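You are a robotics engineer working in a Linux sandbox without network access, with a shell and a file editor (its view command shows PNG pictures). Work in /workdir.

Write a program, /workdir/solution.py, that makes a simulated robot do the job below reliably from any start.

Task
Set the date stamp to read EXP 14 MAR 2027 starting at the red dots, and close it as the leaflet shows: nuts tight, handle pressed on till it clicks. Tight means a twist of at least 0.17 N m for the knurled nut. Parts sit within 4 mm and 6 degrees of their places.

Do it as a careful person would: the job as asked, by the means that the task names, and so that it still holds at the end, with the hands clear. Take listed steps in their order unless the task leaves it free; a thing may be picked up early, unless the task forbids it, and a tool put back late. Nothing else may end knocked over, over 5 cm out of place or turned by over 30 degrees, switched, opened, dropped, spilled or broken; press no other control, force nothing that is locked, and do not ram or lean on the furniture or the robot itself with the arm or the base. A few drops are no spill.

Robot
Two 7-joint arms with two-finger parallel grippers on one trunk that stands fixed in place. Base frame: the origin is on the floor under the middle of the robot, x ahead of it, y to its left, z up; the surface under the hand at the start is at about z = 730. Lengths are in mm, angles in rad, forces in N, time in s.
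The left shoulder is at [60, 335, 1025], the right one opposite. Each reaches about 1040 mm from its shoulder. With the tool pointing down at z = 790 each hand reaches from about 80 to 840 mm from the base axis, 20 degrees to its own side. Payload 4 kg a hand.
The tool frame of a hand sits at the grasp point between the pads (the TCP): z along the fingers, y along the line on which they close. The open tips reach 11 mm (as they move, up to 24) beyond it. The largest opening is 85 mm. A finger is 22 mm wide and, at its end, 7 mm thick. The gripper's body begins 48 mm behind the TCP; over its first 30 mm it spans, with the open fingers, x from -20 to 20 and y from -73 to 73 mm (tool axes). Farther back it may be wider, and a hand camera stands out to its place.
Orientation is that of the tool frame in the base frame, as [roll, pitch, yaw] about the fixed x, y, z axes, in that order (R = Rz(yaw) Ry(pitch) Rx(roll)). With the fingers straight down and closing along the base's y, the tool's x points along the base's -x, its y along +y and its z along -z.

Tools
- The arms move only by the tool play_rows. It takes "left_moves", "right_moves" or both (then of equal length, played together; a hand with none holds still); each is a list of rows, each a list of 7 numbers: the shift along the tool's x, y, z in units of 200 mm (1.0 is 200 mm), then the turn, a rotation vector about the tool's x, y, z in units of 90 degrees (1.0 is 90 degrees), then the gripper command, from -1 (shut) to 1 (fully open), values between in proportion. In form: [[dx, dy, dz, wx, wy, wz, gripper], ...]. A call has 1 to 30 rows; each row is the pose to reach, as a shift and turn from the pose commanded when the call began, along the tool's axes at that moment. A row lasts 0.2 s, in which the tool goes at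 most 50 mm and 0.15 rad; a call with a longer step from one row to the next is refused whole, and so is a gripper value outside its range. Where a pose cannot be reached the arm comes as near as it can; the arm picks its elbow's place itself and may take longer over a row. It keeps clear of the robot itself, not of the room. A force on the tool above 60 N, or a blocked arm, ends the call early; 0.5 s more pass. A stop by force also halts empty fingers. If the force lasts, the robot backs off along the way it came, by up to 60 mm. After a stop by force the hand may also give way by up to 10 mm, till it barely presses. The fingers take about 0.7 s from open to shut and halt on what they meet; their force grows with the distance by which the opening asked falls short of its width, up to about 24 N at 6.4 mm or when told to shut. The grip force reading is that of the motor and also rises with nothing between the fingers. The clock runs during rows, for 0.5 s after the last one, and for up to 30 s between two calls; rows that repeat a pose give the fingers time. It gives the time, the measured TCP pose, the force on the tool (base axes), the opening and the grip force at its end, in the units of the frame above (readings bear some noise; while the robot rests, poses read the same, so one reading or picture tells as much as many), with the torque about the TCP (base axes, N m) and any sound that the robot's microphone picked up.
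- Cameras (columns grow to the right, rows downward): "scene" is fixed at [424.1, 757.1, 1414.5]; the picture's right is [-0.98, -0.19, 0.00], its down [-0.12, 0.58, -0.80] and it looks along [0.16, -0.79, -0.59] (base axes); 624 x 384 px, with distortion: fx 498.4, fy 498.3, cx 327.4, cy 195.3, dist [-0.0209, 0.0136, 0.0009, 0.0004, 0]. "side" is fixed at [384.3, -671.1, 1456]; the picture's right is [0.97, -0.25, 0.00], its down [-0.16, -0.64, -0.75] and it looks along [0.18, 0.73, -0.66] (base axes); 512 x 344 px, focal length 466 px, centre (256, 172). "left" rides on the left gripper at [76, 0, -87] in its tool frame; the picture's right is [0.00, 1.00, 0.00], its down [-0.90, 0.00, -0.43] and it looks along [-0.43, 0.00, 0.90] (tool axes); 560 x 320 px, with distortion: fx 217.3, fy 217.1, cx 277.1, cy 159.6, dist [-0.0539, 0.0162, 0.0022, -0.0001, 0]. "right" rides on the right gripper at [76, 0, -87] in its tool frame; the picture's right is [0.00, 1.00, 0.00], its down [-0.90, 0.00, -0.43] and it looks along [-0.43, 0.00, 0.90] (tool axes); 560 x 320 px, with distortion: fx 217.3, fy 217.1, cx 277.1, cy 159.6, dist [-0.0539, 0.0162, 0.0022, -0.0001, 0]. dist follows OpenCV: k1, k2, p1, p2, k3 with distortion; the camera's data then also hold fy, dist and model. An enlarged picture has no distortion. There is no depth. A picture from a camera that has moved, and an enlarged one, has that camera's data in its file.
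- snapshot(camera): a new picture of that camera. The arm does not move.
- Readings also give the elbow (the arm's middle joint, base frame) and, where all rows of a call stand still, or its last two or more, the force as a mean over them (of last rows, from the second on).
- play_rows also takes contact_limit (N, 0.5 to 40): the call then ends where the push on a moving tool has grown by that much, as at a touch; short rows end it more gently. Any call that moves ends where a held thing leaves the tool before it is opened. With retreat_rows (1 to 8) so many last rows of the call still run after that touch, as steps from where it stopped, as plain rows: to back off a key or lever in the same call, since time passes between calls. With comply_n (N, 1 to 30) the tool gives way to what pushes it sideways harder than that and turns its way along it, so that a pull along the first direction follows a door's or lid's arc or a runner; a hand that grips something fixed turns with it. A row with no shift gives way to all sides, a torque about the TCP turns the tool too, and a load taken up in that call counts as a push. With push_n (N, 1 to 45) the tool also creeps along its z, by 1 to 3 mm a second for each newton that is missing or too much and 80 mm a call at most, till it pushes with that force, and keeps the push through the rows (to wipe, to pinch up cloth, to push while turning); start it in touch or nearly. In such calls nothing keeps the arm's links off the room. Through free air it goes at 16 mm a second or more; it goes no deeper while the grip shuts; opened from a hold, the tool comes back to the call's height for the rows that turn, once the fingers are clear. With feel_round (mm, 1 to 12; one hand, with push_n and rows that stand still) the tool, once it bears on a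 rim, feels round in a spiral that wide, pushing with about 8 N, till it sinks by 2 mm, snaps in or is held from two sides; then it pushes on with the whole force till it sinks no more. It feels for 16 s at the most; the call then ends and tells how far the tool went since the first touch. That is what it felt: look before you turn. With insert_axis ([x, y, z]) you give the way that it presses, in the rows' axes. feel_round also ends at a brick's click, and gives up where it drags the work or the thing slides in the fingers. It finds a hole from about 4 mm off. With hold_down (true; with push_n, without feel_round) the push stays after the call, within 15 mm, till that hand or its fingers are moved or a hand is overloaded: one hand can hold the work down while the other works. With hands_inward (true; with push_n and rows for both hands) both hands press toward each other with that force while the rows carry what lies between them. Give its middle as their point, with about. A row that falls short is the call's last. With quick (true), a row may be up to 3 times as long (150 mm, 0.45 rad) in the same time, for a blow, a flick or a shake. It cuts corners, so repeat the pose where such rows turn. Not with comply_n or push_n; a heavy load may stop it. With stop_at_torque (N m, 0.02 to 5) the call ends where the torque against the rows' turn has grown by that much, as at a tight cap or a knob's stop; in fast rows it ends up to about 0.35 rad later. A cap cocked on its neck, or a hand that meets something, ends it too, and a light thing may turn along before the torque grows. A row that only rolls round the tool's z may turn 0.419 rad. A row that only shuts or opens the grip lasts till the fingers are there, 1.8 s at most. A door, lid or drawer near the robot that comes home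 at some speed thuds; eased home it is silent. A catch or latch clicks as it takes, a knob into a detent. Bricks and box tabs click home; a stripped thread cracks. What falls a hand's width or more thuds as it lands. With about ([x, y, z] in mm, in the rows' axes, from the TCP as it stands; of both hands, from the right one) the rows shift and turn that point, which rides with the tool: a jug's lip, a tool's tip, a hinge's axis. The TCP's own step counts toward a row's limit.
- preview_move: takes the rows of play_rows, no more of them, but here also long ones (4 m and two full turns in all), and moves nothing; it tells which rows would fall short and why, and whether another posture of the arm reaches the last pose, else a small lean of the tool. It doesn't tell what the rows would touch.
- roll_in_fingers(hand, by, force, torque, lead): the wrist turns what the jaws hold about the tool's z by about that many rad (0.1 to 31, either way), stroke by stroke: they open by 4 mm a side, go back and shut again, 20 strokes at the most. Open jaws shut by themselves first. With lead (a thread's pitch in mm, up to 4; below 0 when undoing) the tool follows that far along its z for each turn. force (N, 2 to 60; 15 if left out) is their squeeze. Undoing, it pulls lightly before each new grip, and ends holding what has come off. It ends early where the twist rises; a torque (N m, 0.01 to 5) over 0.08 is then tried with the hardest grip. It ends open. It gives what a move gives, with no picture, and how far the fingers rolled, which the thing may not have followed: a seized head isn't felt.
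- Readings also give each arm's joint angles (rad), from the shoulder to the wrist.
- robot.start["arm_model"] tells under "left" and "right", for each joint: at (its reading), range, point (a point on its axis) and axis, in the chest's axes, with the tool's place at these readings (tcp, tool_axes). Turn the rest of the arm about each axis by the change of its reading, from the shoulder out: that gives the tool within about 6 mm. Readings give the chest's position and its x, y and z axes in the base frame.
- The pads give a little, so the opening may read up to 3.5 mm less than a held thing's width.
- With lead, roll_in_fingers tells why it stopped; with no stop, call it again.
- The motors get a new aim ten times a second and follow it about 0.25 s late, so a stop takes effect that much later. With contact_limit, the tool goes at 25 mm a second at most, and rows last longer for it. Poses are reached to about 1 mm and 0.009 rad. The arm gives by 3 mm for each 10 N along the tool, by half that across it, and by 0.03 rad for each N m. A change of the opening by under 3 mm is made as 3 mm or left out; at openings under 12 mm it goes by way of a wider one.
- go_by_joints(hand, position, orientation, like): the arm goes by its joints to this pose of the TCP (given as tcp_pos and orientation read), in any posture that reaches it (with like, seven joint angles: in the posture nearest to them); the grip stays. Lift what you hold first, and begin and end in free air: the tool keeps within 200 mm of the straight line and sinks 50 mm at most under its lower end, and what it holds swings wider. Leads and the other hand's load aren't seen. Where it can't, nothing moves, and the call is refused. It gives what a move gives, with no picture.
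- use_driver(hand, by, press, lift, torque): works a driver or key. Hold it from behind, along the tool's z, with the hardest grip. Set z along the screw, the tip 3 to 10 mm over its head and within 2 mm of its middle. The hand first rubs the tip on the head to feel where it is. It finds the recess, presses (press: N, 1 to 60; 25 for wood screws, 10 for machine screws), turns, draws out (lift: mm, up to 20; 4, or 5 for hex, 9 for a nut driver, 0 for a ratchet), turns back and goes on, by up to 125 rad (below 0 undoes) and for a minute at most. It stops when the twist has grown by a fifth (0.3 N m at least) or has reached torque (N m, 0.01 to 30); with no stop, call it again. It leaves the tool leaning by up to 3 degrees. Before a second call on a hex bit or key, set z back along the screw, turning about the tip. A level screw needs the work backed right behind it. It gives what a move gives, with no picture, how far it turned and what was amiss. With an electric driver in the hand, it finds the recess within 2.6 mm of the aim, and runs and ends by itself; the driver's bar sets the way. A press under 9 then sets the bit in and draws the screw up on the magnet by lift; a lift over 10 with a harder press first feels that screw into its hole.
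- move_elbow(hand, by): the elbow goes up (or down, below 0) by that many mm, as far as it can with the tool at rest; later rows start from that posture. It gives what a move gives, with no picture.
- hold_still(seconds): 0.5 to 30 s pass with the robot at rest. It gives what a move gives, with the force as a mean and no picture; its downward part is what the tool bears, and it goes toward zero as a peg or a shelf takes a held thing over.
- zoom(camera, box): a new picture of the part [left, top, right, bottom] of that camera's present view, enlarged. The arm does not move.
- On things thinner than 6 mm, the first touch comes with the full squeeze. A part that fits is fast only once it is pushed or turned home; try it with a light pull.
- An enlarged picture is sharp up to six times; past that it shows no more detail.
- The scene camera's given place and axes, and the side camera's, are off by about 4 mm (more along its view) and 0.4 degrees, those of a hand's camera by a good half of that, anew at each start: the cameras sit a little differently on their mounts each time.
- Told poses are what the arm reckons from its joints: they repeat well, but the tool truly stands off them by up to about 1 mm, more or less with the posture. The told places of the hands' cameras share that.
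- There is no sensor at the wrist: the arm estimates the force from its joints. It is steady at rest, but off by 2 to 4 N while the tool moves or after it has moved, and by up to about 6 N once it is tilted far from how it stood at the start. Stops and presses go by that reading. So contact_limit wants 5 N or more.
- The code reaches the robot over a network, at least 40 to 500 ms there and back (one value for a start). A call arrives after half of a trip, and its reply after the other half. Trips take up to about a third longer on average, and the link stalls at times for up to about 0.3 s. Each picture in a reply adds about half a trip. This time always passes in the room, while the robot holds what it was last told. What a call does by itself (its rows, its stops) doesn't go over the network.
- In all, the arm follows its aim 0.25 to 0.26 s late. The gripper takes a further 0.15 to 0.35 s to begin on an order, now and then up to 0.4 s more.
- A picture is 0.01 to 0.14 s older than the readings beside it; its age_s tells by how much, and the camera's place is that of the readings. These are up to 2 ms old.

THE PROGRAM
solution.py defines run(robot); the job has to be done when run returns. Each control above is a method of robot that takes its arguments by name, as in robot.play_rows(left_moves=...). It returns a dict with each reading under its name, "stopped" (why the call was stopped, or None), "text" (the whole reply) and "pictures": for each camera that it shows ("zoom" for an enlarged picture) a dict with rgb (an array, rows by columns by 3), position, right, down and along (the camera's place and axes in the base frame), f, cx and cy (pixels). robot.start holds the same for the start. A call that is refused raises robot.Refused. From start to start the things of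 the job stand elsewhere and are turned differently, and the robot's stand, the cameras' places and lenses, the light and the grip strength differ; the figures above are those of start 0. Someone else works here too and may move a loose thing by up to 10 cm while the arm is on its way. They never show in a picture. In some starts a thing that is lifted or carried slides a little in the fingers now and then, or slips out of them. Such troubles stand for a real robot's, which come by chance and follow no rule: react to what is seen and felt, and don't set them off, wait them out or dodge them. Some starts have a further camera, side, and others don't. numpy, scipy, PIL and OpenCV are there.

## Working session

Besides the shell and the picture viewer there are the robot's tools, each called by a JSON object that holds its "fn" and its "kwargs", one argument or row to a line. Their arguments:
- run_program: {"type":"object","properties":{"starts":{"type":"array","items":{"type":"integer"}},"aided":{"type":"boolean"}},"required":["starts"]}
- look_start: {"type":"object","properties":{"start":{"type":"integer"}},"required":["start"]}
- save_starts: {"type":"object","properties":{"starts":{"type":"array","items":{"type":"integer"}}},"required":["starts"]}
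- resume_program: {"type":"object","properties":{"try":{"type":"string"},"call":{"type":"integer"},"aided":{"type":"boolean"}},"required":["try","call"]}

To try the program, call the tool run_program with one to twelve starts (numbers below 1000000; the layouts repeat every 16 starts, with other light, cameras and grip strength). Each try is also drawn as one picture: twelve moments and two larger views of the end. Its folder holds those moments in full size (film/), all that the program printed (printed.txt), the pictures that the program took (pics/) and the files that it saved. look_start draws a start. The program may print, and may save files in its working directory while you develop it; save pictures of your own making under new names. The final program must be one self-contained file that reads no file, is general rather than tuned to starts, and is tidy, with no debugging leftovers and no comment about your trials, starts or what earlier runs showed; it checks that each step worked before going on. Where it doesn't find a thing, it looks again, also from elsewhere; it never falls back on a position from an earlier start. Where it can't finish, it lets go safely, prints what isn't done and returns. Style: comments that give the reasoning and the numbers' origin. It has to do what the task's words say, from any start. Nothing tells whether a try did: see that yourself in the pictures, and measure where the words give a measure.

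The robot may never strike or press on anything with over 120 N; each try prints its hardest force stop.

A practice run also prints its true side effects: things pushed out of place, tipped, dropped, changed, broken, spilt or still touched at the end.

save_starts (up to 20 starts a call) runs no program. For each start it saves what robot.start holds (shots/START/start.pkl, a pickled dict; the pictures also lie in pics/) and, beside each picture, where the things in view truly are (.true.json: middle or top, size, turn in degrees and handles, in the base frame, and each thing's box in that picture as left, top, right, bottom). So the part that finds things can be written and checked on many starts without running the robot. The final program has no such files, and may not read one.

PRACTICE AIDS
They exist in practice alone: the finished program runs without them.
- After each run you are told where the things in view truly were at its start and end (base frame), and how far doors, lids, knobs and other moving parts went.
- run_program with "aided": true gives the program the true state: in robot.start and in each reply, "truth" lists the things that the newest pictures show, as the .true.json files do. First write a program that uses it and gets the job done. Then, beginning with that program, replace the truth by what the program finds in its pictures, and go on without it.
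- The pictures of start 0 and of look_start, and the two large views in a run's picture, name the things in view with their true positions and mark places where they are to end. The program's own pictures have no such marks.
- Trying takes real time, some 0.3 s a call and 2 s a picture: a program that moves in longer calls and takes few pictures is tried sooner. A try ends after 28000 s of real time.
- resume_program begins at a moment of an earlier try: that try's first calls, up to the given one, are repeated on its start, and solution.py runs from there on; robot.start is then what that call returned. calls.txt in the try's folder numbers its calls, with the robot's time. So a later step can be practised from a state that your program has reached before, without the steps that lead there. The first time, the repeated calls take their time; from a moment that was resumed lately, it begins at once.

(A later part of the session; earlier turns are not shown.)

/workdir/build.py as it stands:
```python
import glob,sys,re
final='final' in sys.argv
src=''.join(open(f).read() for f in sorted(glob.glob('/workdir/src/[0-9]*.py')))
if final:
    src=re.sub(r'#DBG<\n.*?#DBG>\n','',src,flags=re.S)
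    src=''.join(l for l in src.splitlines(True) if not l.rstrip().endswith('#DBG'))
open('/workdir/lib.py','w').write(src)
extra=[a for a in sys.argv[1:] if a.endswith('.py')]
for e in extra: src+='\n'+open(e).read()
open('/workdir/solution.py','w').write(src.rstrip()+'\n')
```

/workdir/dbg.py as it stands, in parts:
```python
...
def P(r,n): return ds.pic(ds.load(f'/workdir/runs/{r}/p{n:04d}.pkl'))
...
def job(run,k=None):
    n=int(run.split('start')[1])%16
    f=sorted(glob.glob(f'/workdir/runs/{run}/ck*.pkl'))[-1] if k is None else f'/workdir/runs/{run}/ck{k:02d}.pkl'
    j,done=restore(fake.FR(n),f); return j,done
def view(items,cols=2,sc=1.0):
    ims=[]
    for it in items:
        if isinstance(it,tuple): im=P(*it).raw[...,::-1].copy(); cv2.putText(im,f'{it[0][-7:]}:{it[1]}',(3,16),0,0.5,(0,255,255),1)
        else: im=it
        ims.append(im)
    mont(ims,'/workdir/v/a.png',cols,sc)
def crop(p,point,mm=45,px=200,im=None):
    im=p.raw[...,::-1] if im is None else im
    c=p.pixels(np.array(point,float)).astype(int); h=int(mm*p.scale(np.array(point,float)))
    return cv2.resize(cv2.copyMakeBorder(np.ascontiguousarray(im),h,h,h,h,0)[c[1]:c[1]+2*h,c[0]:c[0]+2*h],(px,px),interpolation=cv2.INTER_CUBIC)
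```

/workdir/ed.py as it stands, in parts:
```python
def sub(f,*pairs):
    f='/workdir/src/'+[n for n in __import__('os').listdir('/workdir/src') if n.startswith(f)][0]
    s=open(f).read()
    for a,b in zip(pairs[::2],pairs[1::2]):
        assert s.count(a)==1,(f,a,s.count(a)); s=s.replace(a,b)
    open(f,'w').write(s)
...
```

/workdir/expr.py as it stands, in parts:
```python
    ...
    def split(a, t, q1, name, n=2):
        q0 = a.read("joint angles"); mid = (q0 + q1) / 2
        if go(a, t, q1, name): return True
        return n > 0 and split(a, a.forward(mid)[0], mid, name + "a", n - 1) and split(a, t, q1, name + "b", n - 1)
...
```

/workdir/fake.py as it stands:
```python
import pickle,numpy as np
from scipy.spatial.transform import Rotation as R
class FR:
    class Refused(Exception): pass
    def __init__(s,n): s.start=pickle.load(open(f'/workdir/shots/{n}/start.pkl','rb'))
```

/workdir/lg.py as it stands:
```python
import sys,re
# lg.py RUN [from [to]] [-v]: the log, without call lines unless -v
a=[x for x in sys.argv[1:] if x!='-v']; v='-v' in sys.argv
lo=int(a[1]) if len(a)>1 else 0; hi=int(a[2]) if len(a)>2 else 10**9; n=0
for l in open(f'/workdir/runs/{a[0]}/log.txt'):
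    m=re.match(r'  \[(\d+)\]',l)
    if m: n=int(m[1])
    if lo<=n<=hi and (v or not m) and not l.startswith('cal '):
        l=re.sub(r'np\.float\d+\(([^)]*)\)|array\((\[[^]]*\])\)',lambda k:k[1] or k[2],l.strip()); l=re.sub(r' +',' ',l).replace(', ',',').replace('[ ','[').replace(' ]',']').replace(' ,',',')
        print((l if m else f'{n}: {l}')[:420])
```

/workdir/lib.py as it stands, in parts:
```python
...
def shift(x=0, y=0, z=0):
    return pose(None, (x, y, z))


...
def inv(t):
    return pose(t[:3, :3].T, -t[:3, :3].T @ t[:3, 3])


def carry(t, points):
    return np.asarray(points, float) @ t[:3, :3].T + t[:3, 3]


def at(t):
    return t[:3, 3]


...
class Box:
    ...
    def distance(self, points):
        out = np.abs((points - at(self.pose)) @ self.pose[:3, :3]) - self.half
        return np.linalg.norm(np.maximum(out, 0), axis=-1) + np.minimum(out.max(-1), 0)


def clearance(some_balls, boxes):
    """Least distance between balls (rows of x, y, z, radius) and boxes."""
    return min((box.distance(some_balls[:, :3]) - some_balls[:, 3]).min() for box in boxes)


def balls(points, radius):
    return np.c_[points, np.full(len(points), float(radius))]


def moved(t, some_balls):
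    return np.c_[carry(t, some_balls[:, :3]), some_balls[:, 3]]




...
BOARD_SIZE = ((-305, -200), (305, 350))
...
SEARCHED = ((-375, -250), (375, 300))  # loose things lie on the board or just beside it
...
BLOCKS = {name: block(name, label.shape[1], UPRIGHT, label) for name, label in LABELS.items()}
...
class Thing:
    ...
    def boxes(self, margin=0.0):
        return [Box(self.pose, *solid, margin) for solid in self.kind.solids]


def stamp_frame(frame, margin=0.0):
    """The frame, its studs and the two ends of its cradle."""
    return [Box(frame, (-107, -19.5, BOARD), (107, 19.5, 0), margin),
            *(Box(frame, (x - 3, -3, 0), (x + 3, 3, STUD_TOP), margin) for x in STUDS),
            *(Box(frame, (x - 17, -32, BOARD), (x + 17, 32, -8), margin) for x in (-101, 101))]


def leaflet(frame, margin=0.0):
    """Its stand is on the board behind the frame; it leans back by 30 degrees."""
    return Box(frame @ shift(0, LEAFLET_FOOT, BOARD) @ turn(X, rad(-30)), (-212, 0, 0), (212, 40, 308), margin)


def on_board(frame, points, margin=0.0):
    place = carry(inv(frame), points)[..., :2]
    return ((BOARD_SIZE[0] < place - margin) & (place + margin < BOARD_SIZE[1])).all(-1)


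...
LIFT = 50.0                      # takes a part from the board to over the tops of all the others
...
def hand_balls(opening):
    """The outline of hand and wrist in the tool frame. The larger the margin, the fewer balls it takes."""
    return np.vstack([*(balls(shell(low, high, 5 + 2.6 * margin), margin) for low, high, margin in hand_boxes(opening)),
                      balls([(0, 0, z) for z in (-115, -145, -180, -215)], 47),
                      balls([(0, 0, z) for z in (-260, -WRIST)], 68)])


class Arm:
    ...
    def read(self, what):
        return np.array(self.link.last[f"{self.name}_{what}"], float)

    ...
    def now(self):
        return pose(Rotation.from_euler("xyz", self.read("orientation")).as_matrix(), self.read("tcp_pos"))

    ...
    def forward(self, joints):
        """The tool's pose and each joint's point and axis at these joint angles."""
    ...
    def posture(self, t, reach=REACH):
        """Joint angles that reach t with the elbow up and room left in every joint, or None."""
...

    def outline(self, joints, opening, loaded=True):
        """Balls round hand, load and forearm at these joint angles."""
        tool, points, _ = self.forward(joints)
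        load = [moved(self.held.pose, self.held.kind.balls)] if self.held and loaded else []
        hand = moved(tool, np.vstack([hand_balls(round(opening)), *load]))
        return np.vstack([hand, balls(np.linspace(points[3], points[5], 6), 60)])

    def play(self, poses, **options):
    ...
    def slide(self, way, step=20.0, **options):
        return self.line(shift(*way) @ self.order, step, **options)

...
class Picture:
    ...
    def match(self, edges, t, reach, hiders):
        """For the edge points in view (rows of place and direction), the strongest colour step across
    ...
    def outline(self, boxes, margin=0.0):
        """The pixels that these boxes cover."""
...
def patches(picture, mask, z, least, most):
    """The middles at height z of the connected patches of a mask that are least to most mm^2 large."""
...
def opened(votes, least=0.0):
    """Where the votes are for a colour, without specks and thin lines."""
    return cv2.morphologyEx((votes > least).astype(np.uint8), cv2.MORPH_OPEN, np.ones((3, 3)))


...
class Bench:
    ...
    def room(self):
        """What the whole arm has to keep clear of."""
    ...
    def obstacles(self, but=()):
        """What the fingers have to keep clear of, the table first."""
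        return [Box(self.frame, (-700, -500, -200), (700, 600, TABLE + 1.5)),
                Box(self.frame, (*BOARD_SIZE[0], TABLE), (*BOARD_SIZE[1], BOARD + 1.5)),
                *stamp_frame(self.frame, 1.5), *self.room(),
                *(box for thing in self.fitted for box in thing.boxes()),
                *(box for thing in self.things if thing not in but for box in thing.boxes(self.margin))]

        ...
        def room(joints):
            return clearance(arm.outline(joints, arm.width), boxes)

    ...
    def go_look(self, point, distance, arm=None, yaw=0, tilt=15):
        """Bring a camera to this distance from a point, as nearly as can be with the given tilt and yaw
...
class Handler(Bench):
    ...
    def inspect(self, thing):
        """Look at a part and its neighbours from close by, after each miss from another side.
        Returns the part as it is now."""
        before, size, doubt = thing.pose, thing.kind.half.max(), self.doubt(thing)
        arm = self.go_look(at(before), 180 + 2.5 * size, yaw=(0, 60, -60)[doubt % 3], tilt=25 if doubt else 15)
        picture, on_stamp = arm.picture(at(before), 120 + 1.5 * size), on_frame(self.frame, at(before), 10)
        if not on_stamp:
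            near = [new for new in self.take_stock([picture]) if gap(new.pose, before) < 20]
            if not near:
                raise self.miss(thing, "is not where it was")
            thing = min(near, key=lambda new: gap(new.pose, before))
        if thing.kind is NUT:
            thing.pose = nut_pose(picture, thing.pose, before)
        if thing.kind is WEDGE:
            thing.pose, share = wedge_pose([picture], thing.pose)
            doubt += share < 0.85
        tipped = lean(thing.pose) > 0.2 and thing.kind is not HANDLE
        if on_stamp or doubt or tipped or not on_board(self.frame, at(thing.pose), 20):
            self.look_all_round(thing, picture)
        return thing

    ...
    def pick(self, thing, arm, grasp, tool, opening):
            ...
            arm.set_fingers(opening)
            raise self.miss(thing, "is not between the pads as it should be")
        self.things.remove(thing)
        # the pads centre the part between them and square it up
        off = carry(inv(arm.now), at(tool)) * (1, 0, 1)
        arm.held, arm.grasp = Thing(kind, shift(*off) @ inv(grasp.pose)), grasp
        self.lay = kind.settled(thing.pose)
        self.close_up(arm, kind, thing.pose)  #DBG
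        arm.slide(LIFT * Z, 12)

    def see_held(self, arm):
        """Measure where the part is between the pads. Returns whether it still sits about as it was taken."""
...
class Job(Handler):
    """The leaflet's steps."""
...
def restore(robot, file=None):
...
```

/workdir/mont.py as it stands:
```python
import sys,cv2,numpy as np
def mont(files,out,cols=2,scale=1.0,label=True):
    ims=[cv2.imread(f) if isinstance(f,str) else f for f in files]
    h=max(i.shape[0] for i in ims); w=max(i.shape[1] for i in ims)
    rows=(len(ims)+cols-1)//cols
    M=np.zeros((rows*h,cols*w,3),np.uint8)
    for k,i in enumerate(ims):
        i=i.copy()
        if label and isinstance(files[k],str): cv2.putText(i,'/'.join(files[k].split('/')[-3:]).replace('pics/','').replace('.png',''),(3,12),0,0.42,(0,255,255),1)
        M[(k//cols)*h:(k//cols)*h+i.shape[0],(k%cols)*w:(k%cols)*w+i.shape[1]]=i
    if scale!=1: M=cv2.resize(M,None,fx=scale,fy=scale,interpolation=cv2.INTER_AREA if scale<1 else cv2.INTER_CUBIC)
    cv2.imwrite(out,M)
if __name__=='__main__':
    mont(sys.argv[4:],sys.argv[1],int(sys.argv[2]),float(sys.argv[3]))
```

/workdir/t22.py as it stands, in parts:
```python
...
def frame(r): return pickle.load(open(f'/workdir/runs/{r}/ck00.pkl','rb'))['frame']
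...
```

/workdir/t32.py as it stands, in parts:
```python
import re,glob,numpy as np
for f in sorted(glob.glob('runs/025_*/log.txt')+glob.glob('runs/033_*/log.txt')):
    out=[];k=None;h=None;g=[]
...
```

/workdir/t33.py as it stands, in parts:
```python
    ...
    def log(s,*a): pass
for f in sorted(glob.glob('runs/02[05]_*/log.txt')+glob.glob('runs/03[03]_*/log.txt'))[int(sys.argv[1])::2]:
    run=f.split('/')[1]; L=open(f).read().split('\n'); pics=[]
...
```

```bash
cd /workdir && cat ds.py | head -40; cat > t35.py <<'E'
from dbg import *
import glob,re,collections
# burnt-out patches in the wide and close views: what are they?
out=[]
for run in sorted(glob.glob('runs/035_*')+glob.glob('runs/033_*')):
    r=run.split('/')[1]
    j,_=job(r,0)
    log=open(run+'/log.txt').read()
    for m in re.finditer(r'\[(\d+)\] picture \w+ f(\d+)',log):
        n,f=int(m[1]),int(m[2])
        if not 430<f<480: continue
        p=P(r,n)
        mask=opened((p.rgb[...,1]>251).astype(np.float32))*~p.outline(stamp_frame(j.frame)+[leaflet(j.frame)],1.5)
        for pt in patches(p,mask,j.frame[2,3]+10,100,1200):
            pl=carry(inv(j.frame),pt)[:2]
            if not((SEARCHED[0]<pl).all() and (pl<SEARCHED[1]).all()): continue
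            t=min(j.things,key=lambda t:min(b.distance(pt) for b in t.boxes()))
            d=min(b.distance(pt) for b in t.boxes())
            out.append((r,n,t.kind.name if d<12 else 'other'))
print(collections.Counter(o[2] for o in out))
print(collections.Counter((o[0][-2:],o[2] if o[2] not in BLOCKS else 'block') for o in out))
print([o for o in out if o[2] in('other','plate')][:12])
E
timeout 550 python3 t35.py
```

```text
import pickle,glob,cv2,numpy as np
def load(f):
    d=pickle.load(open(f,'rb')); d['data']['rgb']=cv2.imdecode(d['data']['rgb'],1); d['file']=f; return d
def run(r): return [load(f) for f in sorted(glob.glob(f'/workdir/runs/{r}/p0*.pkl'))]
if __name__=='__main__':
    import sys; from mont import mont
    r,a,b,cols,sc=sys.argv[1],int(sys.argv[2]),int(sys.argv[3]),int(sys.argv[4]),float(sys.argv[5])
    ims=[]
    for f in sorted(glob.glob(f'/workdir/runs/{r}/p0*.pkl')):
        n=int(f[-8:-4])
        if a<=n<=b:
            im=load(f)['data']['rgb'][...,::-1].copy(); cv2.putText(im,str(n),(3,20),0,0.7,(0,255,255),2); ims.append(im)
    mont(ims,'v/a.png',cols,sc); print(len(ims))
RUNS=['010_start2','010_start3']+[f'011_start{k}' for k in (4,5,6,7,8,10,12,13)]
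class FA:
    def __init__(s,name,mount=None): s.name=name; s.mount=np.eye(4) if mount is None else mount
def pic(d,arm=None):
    import lib
    a=arm or FA(d['hand'],d['mount']); a.now=d["tool"]; a.width=d["opening"]; p=lib.Picture(d['data'],a); p.raw=d['data']['rgb']; p.file=d['file']; p.n=int(d['file'][-8:-4]); p.truth=d['truth']; p.opening=d['opening']; return p
def truth(r): return pickle.load(open(f'/workdir/runs/{r}/truth.pkl','rb'))
def vote_im(p):
    C=np.array([(0,110,0),(60,140,220),(0,255,255),(0,0,255),(40,40,40),(220,220,220)]); V=p.votes[:6].copy(); V[4]+=0.01; V[5]=np.minimum(V[5],-V[4])
    im=C[V.argmax(0)].astype(np.uint8); im[V.max(0)<0]=(255,0,255); im[(p.votes[6]>0)&(V[0]>0)]=(255,180,0); return im
def draw(p,things,im=None):
    import lib
    im=p.raw[...,::-1].copy() if im is None else im
    for th in things:
        for b in (th.boxes() if hasattr(th,'boxes') else [th]):
            c=lib.shell(-b.half,b.half,1e4); u=p.pixels(lib.carry(b.pose,c))
            if abs(u).max()>3000: continue
            for i in range(8):
                for j in range(i):
                    if (c[i]!=c[j]).sum()==1: cv2.line(im,tuple((u[i]*8).astype(int).tolist()),tuple((u[j]*8).astype(int).tolist()),(255,255,0),1,cv2.LINE_AA,3)
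    return im
Counter({'other': 60, 'wedge': 46, 'MAY': 4, 'MAR': 3, 'plate': 1})
Counter({('94', 'wedge'): 34, ('91', 'other'): 19, ('92', 'other'): 9, ('94', 'other'): 8, ('83', 'other'): 7, ('96', 'other'): 6, ('83', 'block'): 3, ('80', 'other'): 2, ('89', 'wedge'): 2, ('02', 'wedge'): 2, ('93', 'other'): 2, ('93', 'block'): 2, ('95', 'wedge'): 2, ('95', 'other'): 2, ('98', 'other'): 2, ('80', 'plate'): 1, ('83', 'wedge'): 1, ('84', 'other'): 1, ('86', 'wedge'): 1, ('87', 'other'): 1, ('90', 'wedge'): 1, ('91', 'block'): 1, ('91', 'wedge'): 1, ('00', 'other'): 1, ('92', 'block'): 1, ('96', 'wedge'): 1, ('99', 'wedge'): 1})
[('033_start80', 55, 'other'), ('033_start80', 65, 'other'), ('033_start80', 65, 'plate'), ('033_start83', 56, 'other'), ('033_start83', 58, 'other'), ('033_start83', 60, 'other'), ('033_start83', 127, 'other'), ('033_start83', 127, 'other'), ('033_start83', 314, 'other'), ('033_start83', 444, 'other'), ('033_start84', 333, 'other'), ('033_start87', 55, 'other')]
```

```bash
cd /workdir && cat > t35.py <<'E'
from dbg import *
import glob,re,collections
out=[];ims=[]
for run in sorted(glob.glob('runs/035_*')+glob.glob('runs/033_*')):
    r=run.split('/')[1]
    j,_=job(r,0)
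    log=open(run+'/log.txt').read()
    for m in re.finditer(r'\[(\d+)\] picture \w+ f(\d+)',log):
        n,f=int(m[1]),int(m[2])
        if not 430<f<480: continue
        p=P(r,n)
        mask=opened((p.rgb[...,1]>251).astype(np.float32))*~p.outline(stamp_frame(j.frame)+[leaflet(j.frame)],1.5)
        for pt in patches(p,mask,j.frame[2,3]+10,100,1200):
            if not on_board(j.frame,pt,-3): continue
            t=min(j.things,key=lambda t:min(b.distance(pt) for b in t.boxes()))
            d=min(b.distance(pt) for b in t.boxes())
            out.append((r,n,t.kind.name if d<12 else 'other'))
            if out[-1][2]!='wedge': ims.append(crop(p,pt,60,150))
print(collections.Counter(o[2] for o in out))
view(ims[:32],8)
E
timeout 550 python3 t35.py
```

```text
Counter({'wedge': 46, 'other': 34, 'MAY': 4, 'MAR': 3, 'plate': 1})
```

View /workdir/v/a.png

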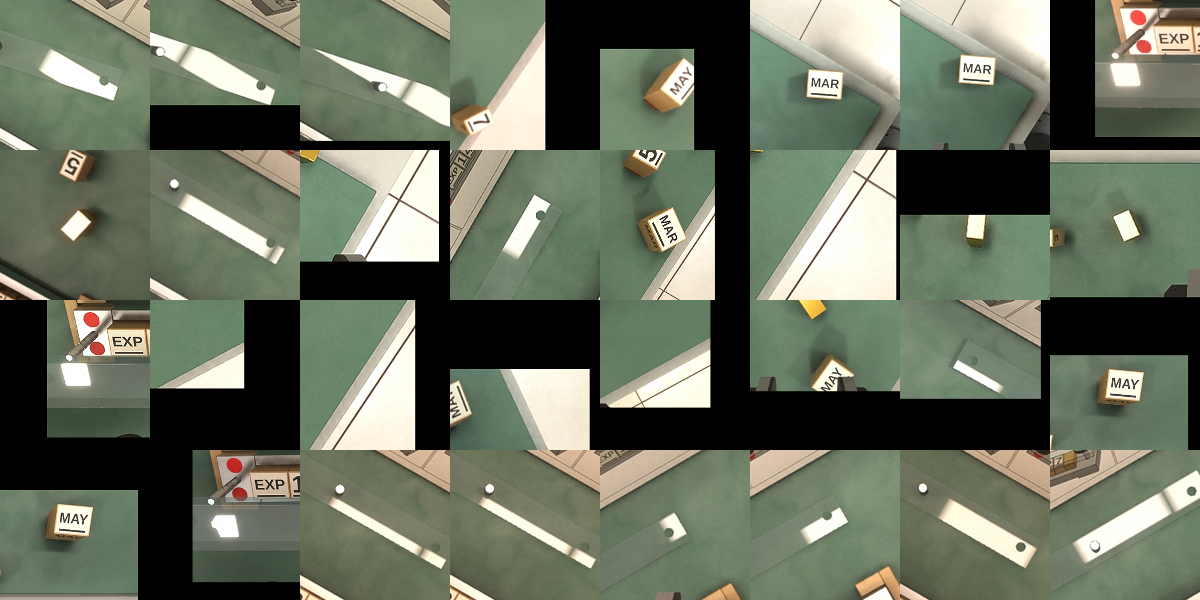

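```bash
cd /workdir && cat > t36.py <<'E'
import glob,re,numpy as np
for run in sorted(glob.glob('runs/02[05-9]_*')+glob.glob('runs/03[0135]_*')):
    try: L=open(run+'/log.txt').read().split('\n')
    except: continue
    pick=None;prev=None
    for i,l in enumerate(L):
        if l.startswith('pick'): pick=l; k0=i
        if 'MISSED' in l and 'left the fingers' in l:
            calls=[x for x in L[k0:i] if re.match(r'  \[\d+\] \d',x)]
            g=[c for c in calls if re.search(r' g[2-4]\d\.',c)]
            c=calls[-1]
            pos=re.search(r' p(\[[^]]*\])',c)[1]; p0=re.search(r' p(\[[^]]*\])',g[0])[1]
            print(run[5:],pick.split()[1],'merit',pick.split()[-1],'calls after grip',len(g)-1,c.split()[2],'g',re.search(r' g([\d.]+)',g[0])[1],'moved',(np.array(eval(pos))-eval(p0)).round(),re.findall(r'row \d',c)[:1])
E
python3 t36.py
```

```text
020_start23 handle merit 1.0 calls after grip 3 go_by_joints g 33.3 moved [-32.  60. 193.] []
020_start30 2 merit 1.0 calls after grip 2 go_by_joints g 25.9 moved [-165. -150.   47.] []
020_start30 nut merit 0.7 calls after grip 1 go_by_joints g 25.8 moved [  6. -86.  63.] []
020_start33 wedge merit 0.36 calls after grip 1 play_rows g 34.7 moved [-0.  0. 41.] ['row 5']
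020_start41 7 merit 0.58 calls after grip 3 go_by_joints g 30.6 moved [  86. -121.   90.] []
020_start41 tipped merit 0.56 calls after grip 2 go_by_joints g 30.6 moved [-8. -8. 73.] []
020_start43 1 merit 0.58 calls after grip 2 go_by_joints g 34.1 moved [ 0.  1. 68.] []
025_start49 0 merit 0.58 calls after grip 2 go_by_joints g 40.8 moved [48.  5. 52.] []
025_start49 2 merit 1.0 calls after grip 8 go_by_joints g 40.7 moved [-182.   36.  203.] []
025_start56 nut merit 0.79 calls after grip 2 go_by_joints g 28.0 moved [-19.   2.  99.] []
030_start64 2 merit 0.58 calls after grip 3 play_rows g 29.9 moved [ 62. -78.  51.] []
030_start64 0 merit 0.58 calls after grip 1 play_rows g 29.9 moved [-0.  0. 50.] ['row 5']
030_start65 EXP merit 1.0 calls after grip 3 play_rows g 38.0 moved [ 72. 195.  52.] []
030_start65 1 merit 0.58 calls after grip 4 play_rows g 37.7 moved [  70. -113.   51.] []
030_start65 0 merit 0.58 calls after grip 3 play_rows g 37.5 moved [63.  9. 52.] []
030_start65 nut merit 0.7 calls after grip 3 play_rows g 37.7 moved [  22. -126.   67.] []
030_start67 0 merit 0.58 calls after grip 3 play_rows g 27.2 moved [-21.  58.  51.] []
030_start67 2 merit 0.58 calls after grip 4 play_rows g 26.8 moved [109.  21.  79.] []
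030_start67 plate merit 1.0 calls after grip 3 play_rows g 26.7 moved [-16. -60.  78.] []
030_start67 nut merit 0.9 calls after grip 3 play_rows g 27.0 moved [187. -87.  69.] []
030_start67 handle merit 1.0 calls after grip 3 play_rows g 26.6 moved [  7.   2. 124.] []
030_start67 handle merit 0.49 calls after grip 3 go_by_joints g 26.7 moved [-84. 167.  97.] []
030_start67 handle merit 1.0 calls after grip 1 go_by_joints g 26.5 moved [ -1.   1. 100.] []
030_start69 2 merit 0.58 calls after grip 3 play_rows g 33.0 moved [  67. -116.   51.] []
030_start69 0 merit 0.58 calls after grip 4 play_rows g 32.3 moved [-18. 122.  53.] []
030_start69 wedge merit 0.57 calls after grip 68 go_by_joints g 32.6 moved [ 55. 200.  51.] []
030_start69 plate merit 0.8 calls after grip 3 play_rows g 33.1 moved [-57.   4.  73.] []
030_start71 EXP merit 1.0 calls after grip 3 play_rows g 36.8 moved [183. 132.  49.] []
030_start71 MAR merit 1.0 calls after grip 3 play_rows g 37.0 moved [ 100. -150.   52.] []
030_start71 2 merit 0.58 calls after grip 4 play_rows g 36.8 moved [ 73. -40.  71.] []
030_start71 7 merit 1.0 calls after grip 4 play_rows g 36.9 moved [-37. -73.  76.] []
030_start71 nut merit 0.7 calls after grip 3 play_rows g 36.4 moved [-54.  -1.  94.] []
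030_start71 handle merit 1.0 calls after grip 3 play_rows g 36.2 moved [  2.  -1. 185.] []
030_start73 2 merit 0.58 calls after grip 1 play_rows g 36.4 moved [-0. -0. 50.] ['row 5']
030_start73 wedge merit 0.57 calls after grip 3 play_rows g 36.9 moved [-26.  75.  86.] []
030_start76 4 merit 0.58 calls after grip 3 play_rows g 24.7 moved [80.  0. 74.] []
030_start76 handle merit 0.42 calls after grip 3 play_rows g 24.3 moved [-321. -128.   87.] []
030_start76 plate merit 1.0 calls after grip 3 play_rows g 25.0 moved [  2. -89.  82.] []
030_start76 handle merit 1.0 calls after grip 3 play_rows g 24.5 moved [-113.  -49.   81.] []
030_start79 4 merit 0.58 calls after grip 3 play_rows g 29.3 moved [113. -85.  54.] []
030_start79 0 merit 0.58 calls after grip 3 play_rows g 29.0 moved [133.  42.  54.] []
030_start79 plate merit 0.8 calls after grip 3 play_rows g 29.7 moved [-79.   2.  80.] []
030_start79 plate merit 0.8 calls after grip 2 play_rows g 24.0 moved [ 421.  417. -345.] ['row 5']
030_start79 nut merit 0.9 calls after grip 3 play_rows g 30.0 moved [ 72. -15.  69.] []
030_start79 handle merit 1.0 calls after grip 0 play_rows g 30.1 moved [ 0. -0. 50.] ['row 5']
030_start79 handle merit 1.0 calls after grip 4 play_rows g 29.5 moved [-63.  93.  91.] []
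031_start22 plate merit 0.89 calls after grip 3 play_rows g 35.6 moved [ 8. -0.  4.] ['row 1']
031_start22 plate merit 0.89 calls after grip 3 play_rows g 35.4 moved [7. 2. 3.] ['row 1']
031_start3 plate merit 0.89 calls after grip 1 play_rows g 40.8 moved [-0. -0. 48.] ['row 5']
033_start81 nut merit 0.7 calls after grip 2 go_by_joints g 35.7 moved [  21. -152.   69.] []
033_start82 handle merit 1.0 calls after grip 5 go_by_joints g 41.0 moved [-160.   96.   82.] []
033_start91 wedge merit 1.0 calls after grip 2 go_by_joints g 23.8 moved [-66.   3.  72.] []
033_start91 handle merit 1.0 calls after grip 1 go_by_joints g 23.5 moved [-80. 207.  81.] []
033_start91 handle merit 1.0 calls after grip 0 play_rows g 23.4 moved [-1. -0. 49.] ['row 5']
033_start91 handle merit 1.0 calls after grip 0 play_rows g 23.6 moved [-0.  0. 49.] ['row 5']
033_start91 handle merit 1.0 calls after grip 2 go_by_joints g 23.8 moved [  29. -153.  114.] []
033_start91 handle merit 1.0 calls after grip 2 go_by_joints g 24.0 moved [-89. 158.  50.] []
035_start92 handle merit 1.12 calls after grip 1 go_by_joints g 30.9 moved [-0.  0. 50.] []
035_start96 4 merit 0.99 calls after grip 2 go_by_joints g 32.2 moved [ 44. 219.  50.] []
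035_start96 wedge merit 0.99 calls after grip 2 go_by_joints g 32.7 moved [ -18. -159.   51.] []
035_start98 0 merit 0.57 calls after grip 2 go_by_joints g 36.7 moved [57. 30. 55.] []
035_start98 0 merit 0.57 calls after grip 1 play_rows g 36.6 moved [-0.  0. 46.] ['row 5']
035_start98 wedge merit 0.56 calls after grip 1 play_rows g 37.1 moved [-0. -0. 40.] ['row 5']
```

```bash
cd /workdir && grep -n "MISSED" runs/035_start95/log.txt; python3 lg.py 035_start95 | awk '/done 5/,/done 6/' | cut -c1-200
```

```text
338:MISSED the 0 does not go into its place
211: == done 5 at call 211
213: stock 0[511,-50,760]/0:0.99
219: views ([511.5,-49.3,757.7],0,0.96) ([511.5,-49.3,757.7],0,0.96) ([511.5,-49.3,757.7],0,0.96)
219: flat [511.3 -49.2 759.7]
219: pick 0 right [511.3 -49.2 759.7] [515.1 -53.2 788.7] [134. 0.] 38.0 [5.5 0. 29.] 0.57
223: seen ([-0.35,0.34,0.],0.18,1.0)
226: seen ([-0.73,0.2,0.],0.05,0.99)
231: held ([-2.9,0.04,0.],[0.,0.,0.],0.94)
232: local [-0.9 0.19 0.] 0.61
237: seat [-0.42 0.13 5.1] [3.5 0. 0.]
240: seat [0.09 0.53 4.9] [3.5 0.5 0.]
243: seat [-0.32 0.23 4.9] [3.5 -0.5 0.]
246: seat [-0.32 -0.38 4.8] [6 0 0]
249: seat [0.19 0.02 6.] [6 1 0]
252: seat [-0.22 0.72 6.] [6 -1 0]
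255: seat [0.29 0.22 6.3] [6. 1.6 0.]
258: seat [0.98 1.01 6.] [6. -1.6 0.]
259: MISSED the 0 does not go into its place
260: put [595. -35.5 759.7] [90. 0.]
262: held ([-0.9,-0.43,0.],[0.,0.,0.],0.93)
268: stock 0[595,-39,760]/0:0.99 5[565,59,760]/0:0.99
268: pick 0 right [595.5 -39.4 759.7] [595.6 -44.9 788.7] [91. 0.] 38.0 [5.5 0. 29.] 0.57
270: seen ([-0.12,0.6,0.],-0.18,0.99)
273: seen ([-0.07,0.55,0.],-0.11,0.99)
279: held ([0.07,-0.33,0.],[0.,0.,0.],0.96)
280: local [-0.91 -0.11 0.] 0.72
285: seat [-0.69 0.08 0.7] [3.5 0. 0.]
286: slid [0.51 0.39 0.7]
289: check ([0.37,0.48,0.],0.99)
289: == done 6 at call 289
```

```bash
cd /workdir && for r in runs/035_*; do echo $r $(grep -c "^seat" $r/log.txt) seats, $(grep -c "^put" $r/log.txt) puts, $(grep -c "^held None" $r/log.txt) heldNone, $(grep "^pressed" $r/log.txt | tail -1) ; grep "^rolled" $r/log.txt | tail -4 | cut -c1-70 | tr '\n' '|'; echo; done
```

```text
runs/035_start100 25 seats, 5 puts, 0 heldNone,
rolled 94.0 0.45 0.297 6.06 the twist at the wrist rose to the torque |rolled 94.0 0.45 0.035 6.06 the twist at the wrist rose to the torque |rolled -94.0 0.45 3.718 6.08 the twist at the wrist rose to the torque|rolled -94.0 0.45 0.017 6.08 the twist at the wrist rose to the torque|
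runs/035_start101 14 seats, 3 puts, 0 heldNone, pressed 15 -0.8
rolled 94.0 0.45 1.606 7.26 |rolled -94.0 0.45 3.072 5.97 the twist at the wrist rose to the torque|rolled -94.0 0.45 3.735 6.56 the twist at the wrist rose to the torque|rolled -94.0 0.45 1.047 6.73 |
runs/035_start102 15 seats, 2 puts, 0 heldNone, pressed 15 -2.4
rolled -94.0 0.2 0.035 5.51 the twist at the wrist rose to the torque |rolled 94.0 0.45 6.301 6.99 it turns too hard, or the strokes slip, at|rolled 94.0 0.45 1.553 7.24 |rolled -94.0 0.45 7.854 6.76 |
runs/035_start103 15 seats, 6 puts, 0 heldNone, pressed 15 -0.8
rolled 94.0 0.45 3.176 6.66 the twist at the wrist rose to the torque |rolled 94.0 0.45 4.677 7.41 |rolled -94.0 0.45 1.292 5.49 the twist at the wrist rose to the torque|rolled -94.0 0.45 0.035 5.49 the twist at the wrist rose to the torque|
runs/035_start92 22 seats, 5 puts, 0 heldNone, pressed 15 -1.4
rolled -94.0 0.2 0.017 5.45 the twist at the wrist rose to the torque |rolled 94.0 0.45 7.854 7.2 |rolled -94.0 0.45 5.219 6.28 the twist at the wrist rose to the torque|rolled -94.0 0.45 2.635 6.7 |
runs/035_start93 15 seats, 4 puts, 0 heldNone, pressed 15 -0.2
rolled -94.0 0.2 0.035 5.45 the twist at the wrist rose to the torque |rolled 94.0 0.45 4.014 6.65 the twist at the wrist rose to the torque |rolled 94.0 0.45 3.84 7.26 |rolled -94.0 0.45 7.854 6.7 |
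runs/035_start94 8 seats, 3 puts, 0 heldNone,

runs/035_start95 23 seats, 5 puts, 0 heldNone, pressed 25 -0.9
rolled 94.0 0.45 4.119 7.24 |rolled -94.0 0.45 2.985 5.88 the twist at the wrist rose to the torque|rolled -94.0 0.45 3.124 6.37 the twist at the wrist rose to the torque|rolled -94.0 0.45 1.03 6.54 the twist at the wrist rose to the torque |
runs/035_start96 31 seats, 12 puts, 0 heldNone,
rolled 94.0 0.45 5.62 6.94 the twist at the wrist rose to the torque a|rolled 94.0 0.45 1.03 7.11 the twist at the wrist rose to the torque a|rolled -94.0 0.45 2.985 5.96 the twist at the wrist rose to the torque|rolled -94.0 0.45 0.035 5.96 the twist at the wrist rose to the torque|
runs/035_start97 18 seats, 4 puts, 0 heldNone,
rolled 94.0 0.45 0.89 6.61 the twist at the wrist rose to the torque a|rolled -94.0 0.45 3.351 5.96 the twist at the wrist rose to the torque|rolled -94.0 0.45 3.927 6.58 the twist at the wrist rose to the torque|rolled -94.0 0.45 0.576 6.67 |
runs/035_start98 8 seats, 3 puts, 0 heldNone,

runs/035_start99 18 seats, 1 puts, 0 heldNone, pressed 15 -1.3
rolled 94.0 0.45 0.017 5.99 the twist at the wrist rose to the torque |rolled -94.0 0.45 3.718 6.07 the twist at the wrist rose to the torque|rolled -94.0 0.45 2.234 6.43 the twist at the wrist rose to the torque|rolled -94.0 0.45 0.733 6.55 the twist at the wrist rose to the torque|
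```

```bash
cd /workdir && cat ed.py && cat > e16.py <<'E'
from ed import *
sub('80','''        """Look at a part and its neighbours from close by, after each miss from another side.
        Returns the part as it is now."""
        before, size, doubt = thing.pose, thing.kind.half.max(), self.doubt(thing)
        arm = self.go_look(at(before), 180 + 2.5 * size, yaw=(0, 60, -60)[doubt % 3], tilt=25 if doubt else 15)
''','''        """Look at a part and its neighbours from close by. Returns the part as it is now. After each miss the view
        is from another side and slant: a lamp's glint can burn out the wedge's top over some 20 degrees."""
        before, size, doubt = thing.pose, thing.kind.half.max(), self.doubt(thing)
        yaw, tilt = ((0, 15), (60, 35), (-60, 45))[doubt % 3]
        arm = self.go_look(at(before), 180 + 2.5 * size, yaw=yaw, tilt=tilt)
''','''        arm.slide(LIFT * Z, 12)

''','''        self.lift(arm)

    def lift(self, arm):
        """Lift the part just taken. The table may end 15 mm beyond the board, so a part from near the board's edge
        is lifted slantwise, in over the board, as far as its neighbours leave room."""
        place = carry(inv(self.frame), at(arm.now @ arm.held.pose))[:2]
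        inward = self.frame[:3, :2] @ (np.clip(place, *np.add(BOARD_SIZE, [[55], [-55]])) - place)
        body, boxes = moved(arm.now, arm.body(arm.width)), self.obstacles()
        ways = [LIFT * Z + share * inward for share in (1, 0.5) if inward.any()]
        way = next((way for way in ways if arm.posture(shift(*way) @ arm.now) is not None
                    and all(clearance(moved(shift(*way * k / 8), body), boxes) > 0 for k in range(1, 9))), LIFT * Z)
        self.link.log("lift", way.round(), inward.round())  #DBG
        arm.slide(way, 12)

''')
sub('30','''    def outline(self, joints, opening, loaded=True):
        """Balls round hand, load and forearm at these joint angles."""
        tool, points, _ = self.forward(joints)
        load = [moved(self.held.pose, self.held.kind.balls)] if self.held and loaded else []
        hand = moved(tool, np.vstack([hand_balls(round(opening)), *load]))
        return np.vstack([hand, balls(np.linspace(points[3], points[5], 6), 60)])
''','''    def body(self, opening, loaded=True):
        """Balls round hand and load, in the tool frame."""
        load = [moved(self.held.pose, self.held.kind.balls)] if self.held and loaded else []
        return np.vstack([hand_balls(round(opening)), *load])

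    def outline(self, joints, opening, loaded=True):
        """Balls round hand, load and forearm at these joint angles."""
        tool, points, _ = self.forward(joints)
        return np.vstack([moved(tool, self.body(opening, loaded)), balls(np.linspace(points[3], points[5], 6), 60)])
''')
E
python3 e16.py && python3 build.py && echo "035_start94 035_start98" > resume.txt && sed -n '325,327p' runs/035_start94/calls.txt && sed -n '464,466p' runs/035_start98/calls.txt
```

```text
def sub(f,*pairs):
    f='/workdir/src/'+[n for n in __import__('os').listdir('/workdir/src') if n.startswith(f)][0]
    s=open(f).read()
    for a,b in zip(pairs[::2],pairs[1::2]):
        assert s.count(a)==1,(f,a,s.count(a)); s=s.replace(a,b)
    open(f,'w').write(s)
def cut(f,a,b,new):
    """replace from the start of a up to the start of b (None = end)"""
    f='/workdir/src/'+[n for n in __import__('os').listdir('/workdir/src') if n.startswith(f)][0]
    s=open(f).read(); assert s.count(a)==1,(f,a,s.count(a)); i=s.index(a); j=len(s) if b is None else s.index(b,i+1)
    open(f,'w').write(s[:i]+new+s[j:])
325 616.6 s zoom
326 623.1 s go_by_joints
327 623.1 s zoom
464 983.8 s play_rows
465 983.9 s zoom
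466 991.4 s go_by_joints
```

{"fn": "resume_program", "kwargs": {
  "try": "035_start94",
  "call": 325
}}

```text
start 94: the program crashed; ended at 617 s after 0 calls; force stops 0; side effects: none; picture: runs/036_start94/film.png
truly, at the start (base frame, mm): expiry type block middle [787.0, -149.0, 758.0], turned -12.0 degrees; figure one type block middle [682.0, 273.0, 758.0], turned -5.0 degrees; figure four type block middle [499.0, 10.0, 758.0], turned 113.0 degrees; march type block middle [637.0, 39.0, 758.0], turned -27.0 degrees; figure two type block middle [562.0, 77.0, 758.0], turned -21.0 degrees; figure zero type block middle [504.0, 223.0, 758.0], turned -23.0 degrees; figure two type block middle [741.0, 158.0, 758.0], turned -122.0 degrees; figure seven type block middle [711.0, 354.0, 758.0], turned 29.0 degrees; brass wedge middle [712.0, -206.0, 756.0], turned -129.0 degrees; clear back plate middle [790.0, 75.0, 755.0], turned -90.0 degrees; knurled nut middle [727.0, 261.0, 748.0], turned -20.0 degrees; knurled nut middle [743.0, 212.0, 748.0], turned -155.0 degrees; stamp handle middle [724.0, -161.0, 757.0], turned -53.0 degrees; figure five type block middle [565.0, 110.0, 758.0], turned -87.0 degrees; may type block middle [555.0, -90.0, 758.0], turned -95.0 degrees; figure three type block middle [645.0, -165.0, 758.0], turned -90.0 degrees
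truly, at the end (base frame, mm): expiry type block middle [695.0, 139.0, 760.0], turned -90.0 degrees; figure one type block middle [695.0, 118.0, 760.0], turned -90.0 degrees; figure four type block middle [694.0, 104.0, 760.0], turned -90.0 degrees; march type block middle [695.0, 83.0, 760.0], turned -90.0 degrees; figure two type block middle [695.0, 34.0, 760.0], turned -90.0 degrees; figure zero type block middle [695.0, 48.0, 760.0], turned -90.0 degrees; figure two type block middle [695.0, 62.0, 760.0], turned -90.0 degrees; figure seven type block middle [694.0, 20.0, 760.0], turned -90.0 degrees; brass wedge middle [712.0, -206.0, 756.0], turned -129.0 degrees; clear back plate middle [790.0, 75.0, 755.0], turned -90.0 degrees; knurled nut middle [727.0, 261.0, 748.0], turned -20.0 degrees; knurled nut middle [743.0, 212.0, 748.0], turned -155.0 degrees; stamp handle middle [724.0, -161.0, 757.0], turned -53.0 degrees; stamp frame middle [695.0, 75.0, 772.0], turned -90.0 degrees; green work board middle [770.0, 75.0, 740.0], turned -90.0 degrees; figure five type block middle [565.0, 110.0, 758.0], turned -87.0 degrees
Traceback (most recent call last):
  File "solution.py", line 2052, in run
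    job = Job(robot)
  File "solution.py", line 1795, in __init__
    super().__init__(robot)
    ~~~~~~~~~~~~~~~~^^^^^^^
  File "solution.py", line 1435, in __init__
    super().__init__(robot)
    ~~~~~~~~~~~~~~~~^^^^^^^
  File "solution.py", line 1248, in __init__
    self.arms = [Arm(self.link, "left"), Arm(self.link, "right")]
                 ~~~^^^^^^^^^^^^^^^^^^^
  File "solution.py", line 475, in __init__
    self.lens = {key: start["pictures"][name][key] for key in ("f", "cx", "cy", "rgb")}
                      ~~~~~~~~~~~~~~~~~^^^^^^
KeyError: 'left'
```

{"fn": "resume_program", "kwargs": {
  "try": "035_start98",
  "call": 465
}}

```text
start 98: the program crashed; ended at 979 s after 0 calls; force stops 0; side effects: none; picture: runs/037_start98/film.png
truly, at the start (base frame, mm): expiry type block middle [513.0, -263.0, 758.0], turned -21.0 degrees; figure one type block middle [625.0, 120.0, 758.0], turned -44.0 degrees; figure four type block middle [607.0, -106.0, 758.0], turned 66.0 degrees; march type block middle [507.0, 66.0, 758.0], turned 164.0 degrees; figure two type block middle [629.0, 78.0, 758.0], turned -68.0 degrees; figure zero type block middle [508.0, -100.0, 758.0], turned -172.0 degrees; figure two type block middle [720.0, 337.0, 745.0], turned -90.0 degrees; figure seven type block middle [794.0, 208.0, 758.0], turned 53.0 degrees; brass wedge middle [496.0, -219.0, 756.0], turned -155.0 degrees; clear back plate middle [749.0, 11.0, 755.0], turned -86.0 degrees; knurled nut middle [807.0, 272.0, 748.0], turned 15.0 degrees; knurled nut middle [716.0, 197.0, 748.0], turned -115.0 degrees; stamp handle middle [714.0, -143.0, 757.0], turned 77.0 degrees; figure five type block middle [565.0, 60.0, 758.0], turned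 -87.0 degrees; may type block middle [555.0, -140.0, 758.0], turned -95.0 degrees; stamp frame middle [695.0, 25.0, 772.0], turned -90.0 degrees
truly, at the end (base frame, mm): expiry type block middle [694.0, 89.0, 760.0], turned -90.0 degrees; figure one type block middle [694.0, 68.0, 760.0], turned -89.0 degrees; figure four type block middle [694.0, 54.0, 760.0], turned -90.0 degrees; march type block middle [694.0, 33.0, 760.0], turned -90.0 degrees; figure two type block middle [694.0, 12.0, 760.0], turned -90.0 degrees; figure zero type block middle [559.0, -70.0, 758.0], turned -155.0 degrees; figure two type block middle [694.0, -32.0, 760.0], turned -90.0 degrees; figure seven type block middle [694.0, -29.0, 793.0], turned -90.0 degrees; brass wedge middle [496.0, -219.0, 756.0], turned -155.0 degrees; clear back plate middle [749.0, 11.0, 755.0], turned -86.0 degrees; knurled nut middle [807.0, 272.0, 748.0], turned 15.0 degrees; knurled nut middle [716.0, 197.0, 748.0], turned -116.0 degrees; stamp handle middle [714.0, -143.0, 757.0], turned 77.0 degrees; stamp frame middle [694.0, 25.0, 772.0], turned -90.0 degrees; green work board middle [770.0, 25.0, 740.0], turned -90.0 degrees; figure five type block middle [565.0, 60.0, 758.0], turned -87.0 degrees
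Traceback (most recent call last):
  File "solution.py", line 2052, in run
    job = Job(robot)
  File "solution.py", line 1795, in __init__
    super().__init__(robot)
    ~~~~~~~~~~~~~~~~^^^^^^^
  File "solution.py", line 1435, in __init__
    super().__init__(robot)
    ~~~~~~~~~~~~~~~~^^^^^^^
  File "solution.py", line 1248, in __init__
    self.arms = [Arm(self.link, "left"), Arm(self.link, "right")]
                 ~~~^^^^^^^^^^^^^^^^^^^
  File "solution.py", line 475, in __init__
    self.lens = {key: start["pictures"][name][key] for key in ("f", "cx", "cy", "rgb")}
                      ~~~~~~~~~~~~~~~~~^^^^^^
KeyError: 'left'
```

{"fn": "resume_program", "kwargs": {
  "try": "035_start94",
  "call": 324
}}

```text
start 94: the program crashed; ended at 617 s after 0 calls; force stops 0; side effects: none; picture: runs/038_start94/film.png
truly, at the start (base frame, mm): expiry type block middle [787.0, -149.0, 758.0], turned -12.0 degrees; figure one type block middle [682.0, 273.0, 758.0], turned -5.0 degrees; figure four type block middle [499.0, 10.0, 758.0], turned 113.0 degrees; march type block middle [637.0, 39.0, 758.0], turned -27.0 degrees; figure two type block middle [562.0, 77.0, 758.0], turned -21.0 degrees; figure zero type block middle [504.0, 223.0, 758.0], turned -23.0 degrees; figure two type block middle [741.0, 158.0, 758.0], turned -122.0 degrees; figure seven type block middle [711.0, 354.0, 758.0], turned 29.0 degrees; brass wedge middle [712.0, -206.0, 756.0], turned -129.0 degrees; clear back plate middle [790.0, 75.0, 755.0], turned -90.0 degrees; knurled nut middle [727.0, 261.0, 748.0], turned -20.0 degrees; knurled nut middle [743.0, 212.0, 748.0], turned -155.0 degrees; stamp handle middle [724.0, -161.0, 757.0], turned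 -53.0 degrees; figure five type block middle [565.0, 110.0, 758.0], turned -87.0 degrees; may type block middle [555.0, -90.0, 758.0], turned -95.0 degrees; figure three type block middle [645.0, -165.0, 758.0], turned -90.0 degrees
truly, at the end (base frame, mm): expiry type block middle [695.0, 139.0, 760.0], turned -90.0 degrees; figure one type block middle [695.0, 118.0, 760.0], turned -90.0 degrees; figure four type block middle [694.0, 104.0, 760.0], turned -90.0 degrees; march type block middle [695.0, 83.0, 760.0], turned -90.0 degrees; figure two type block middle [695.0, 34.0, 760.0], turned -90.0 degrees; figure zero type block middle [695.0, 48.0, 760.0], turned -90.0 degrees; figure two type block middle [695.0, 62.0, 760.0], turned -90.0 degrees; figure seven type block middle [694.0, 20.0, 760.0], turned -90.0 degrees; brass wedge middle [712.0, -206.0, 756.0], turned -129.0 degrees; clear back plate middle [790.0, 75.0, 755.0], turned -90.0 degrees; knurled nut middle [727.0, 261.0, 748.0], turned -20.0 degrees; knurled nut middle [743.0, 212.0, 748.0], turned -155.0 degrees; stamp handle middle [724.0, -161.0, 757.0], turned -53.0 degrees; stamp frame middle [695.0, 75.0, 772.0], turned -90.0 degrees; green work board middle [770.0, 75.0, 740.0], turned -90.0 degrees; figure five type block middle [565.0, 110.0, 758.0], turned -87.0 degrees
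Traceback (most recent call last):
  File "solution.py", line 2052, in run
    job = Job(robot)
  File "solution.py", line 1795, in __init__
    super().__init__(robot)
    ~~~~~~~~~~~~~~~~^^^^^^^
  File "solution.py", line 1435, in __init__
    super().__init__(robot)
    ~~~~~~~~~~~~~~~~^^^^^^^
  File "solution.py", line 1248, in __init__
    self.arms = [Arm(self.link, "left"), Arm(self.link, "right")]
                 ~~~^^^^^^^^^^^^^^^^^^^
  File "solution.py", line 475, in __init__
    self.lens = {key: start["pictures"][name][key] for key in ("f", "cx", "cy", "rgb")}
                      ~~~~~~~~~~~~~~~~~^^^^^^
KeyError: 'left'
```

```bash
cd /workdir && cat > e17.py <<'E'
from ed import *
sub('90','''    job = Job(robot)
    steps = job.steps()
#DBG<
    total = len(steps)
    if robot.start["clock"] > 0:
        job, done = restore(robot)
        steps = job.steps()[done + 1:]
#DBG>
''','''    job, done = restore(robot) if robot.start["clock"] > 0 else (None, -1)  #DBG
    if job is None:  #DBG
        job = Job(robot)  #DBG
    job = Job(robot)  #FINAL
    steps = job.steps()
    total, steps = len(steps), steps[done + 1:]  #DBG
''')
E
python3 e17.py; cat build.py
```

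```text
import glob,sys,re
final='final' in sys.argv
src=''.join(open(f).read() for f in sorted(glob.glob('/workdir/src/[0-9]*.py')))
if final:
    src=re.sub(r'#DBG<\n.*?#DBG>\n','',src,flags=re.S)
    src=''.join(l for l in src.splitlines(True) if not l.rstrip().endswith('#DBG'))
open('/workdir/lib.py','w').write(src)
extra=[a for a in sys.argv[1:] if a.endswith('.py')]
for e in extra: src+='\n'+open(e).read()
open('/workdir/solution.py','w').write(src.rstrip()+'\n')
```

```bash
cd /workdir && python3 - <<'E'
s=open('build.py').read()
s=s.replace("open('/workdir/lib.py'","src=src.replace('  #FINAL','') if final else ''.join(l for l in src.splitlines(True) if '#FINAL' not in l)\nopen('/workdir/lib.py'")
open('build.py','w').write(s)
E
python3 build.py final && tail -16 solution.py && python3 build.py && tail -18 solution.py
```

```text
        with suppress(Trouble, self.link.robot.Refused):
            if self.active:
                self.park(self.active)


def run(robot):
    job = Job(robot)
    steps = job.steps()
    try:
        while steps:
            job.attempt(steps[0][1])
            steps.pop(0)
        print("The stamp is set to EXP 14 MAR 2027 and closed.")
    except Trouble as trouble:
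        print(f"Stopped: {trouble}. Not done: {', '.join(name for name, _ in steps)}.")
    job.stand_clear()
#DBG>


def run(robot):
    job, done = restore(robot) if robot.start["clock"] > 0 else (None, -1)  #DBG
    if job is None:  #DBG
        job = Job(robot)  #DBG
    steps = job.steps()
    total, steps = len(steps), steps[done + 1:]  #DBG
    try:
        while steps:
            job.attempt(steps[0][1])
            steps.pop(0)
            job.checkpoint(total - len(steps) - 1)  #DBG
        print("The stamp is set to EXP 14 MAR 2027 and closed.")
    except Trouble as trouble:
        print(f"Stopped: {trouble}. Not done: {', '.join(name for name, _ in steps)}.")
    job.stand_clear()
```

{"fn": "resume_program", "kwargs": {
  "try": "035_start94",
  "call": 324
}}

```text
start 94: the program ran to its end; ended at 1521 s after 275 calls; force stops 0; side effects: none; picture: runs/039_start94/film.png
truly, at the start (base frame, mm): expiry type block middle [787.0, -149.0, 758.0], turned -12.0 degrees; figure one type block middle [682.0, 273.0, 758.0], turned -5.0 degrees; figure four type block middle [499.0, 10.0, 758.0], turned 113.0 degrees; march type block middle [637.0, 39.0, 758.0], turned -27.0 degrees; figure two type block middle [562.0, 77.0, 758.0], turned -21.0 degrees; figure zero type block middle [504.0, 223.0, 758.0], turned -23.0 degrees; figure two type block middle [741.0, 158.0, 758.0], turned -122.0 degrees; figure seven type block middle [711.0, 354.0, 758.0], turned 29.0 degrees; brass wedge middle [712.0, -206.0, 756.0], turned -129.0 degrees; clear back plate middle [790.0, 75.0, 755.0], turned -90.0 degrees; knurled nut middle [727.0, 261.0, 748.0], turned -20.0 degrees; knurled nut middle [743.0, 212.0, 748.0], turned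 -155.0 degrees; stamp handle middle [724.0, -161.0, 757.0], turned -53.0 degrees; figure five type block middle [565.0, 110.0, 758.0], turned -87.0 degrees; may type block middle [555.0, -90.0, 758.0], turned -95.0 degrees; figure three type block middle [645.0, -165.0, 758.0], turned -90.0 degrees
truly, at the end (base frame, mm): expiry type block middle [695.0, 138.0, 760.0], turned -90.0 degrees; figure one type block middle [695.0, 117.0, 760.0], turned -90.0 degrees; figure four type block middle [694.0, 103.0, 760.0], turned -90.0 degrees; march type block middle [694.0, 82.0, 760.0], turned -90.0 degrees; figure two type block middle [695.0, 33.0, 760.0], turned -90.0 degrees; figure zero type block middle [695.0, 47.0, 760.0], turned -90.0 degrees; figure two type block middle [694.0, 61.0, 760.0], turned -90.0 degrees; figure seven type block middle [694.0, 19.0, 760.0], turned -90.0 degrees; brass wedge middle [694.0, 4.0, 763.0], turned 90.0 degrees; clear back plate middle [695.0, 74.0, 790.0], turned -90.0 degrees; knurled nut middle [694.0, -19.0, 793.0], turned -52.0 degrees; knurled nut middle [694.0, 169.0, 794.0], turned 165.0 degrees; stamp handle middle [695.0, 74.0, 822.0], turned -127.0 degrees
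Setback: the wedge is not where it was.
The stamp is set to EXP 14 MAR 2027 and closed.
```

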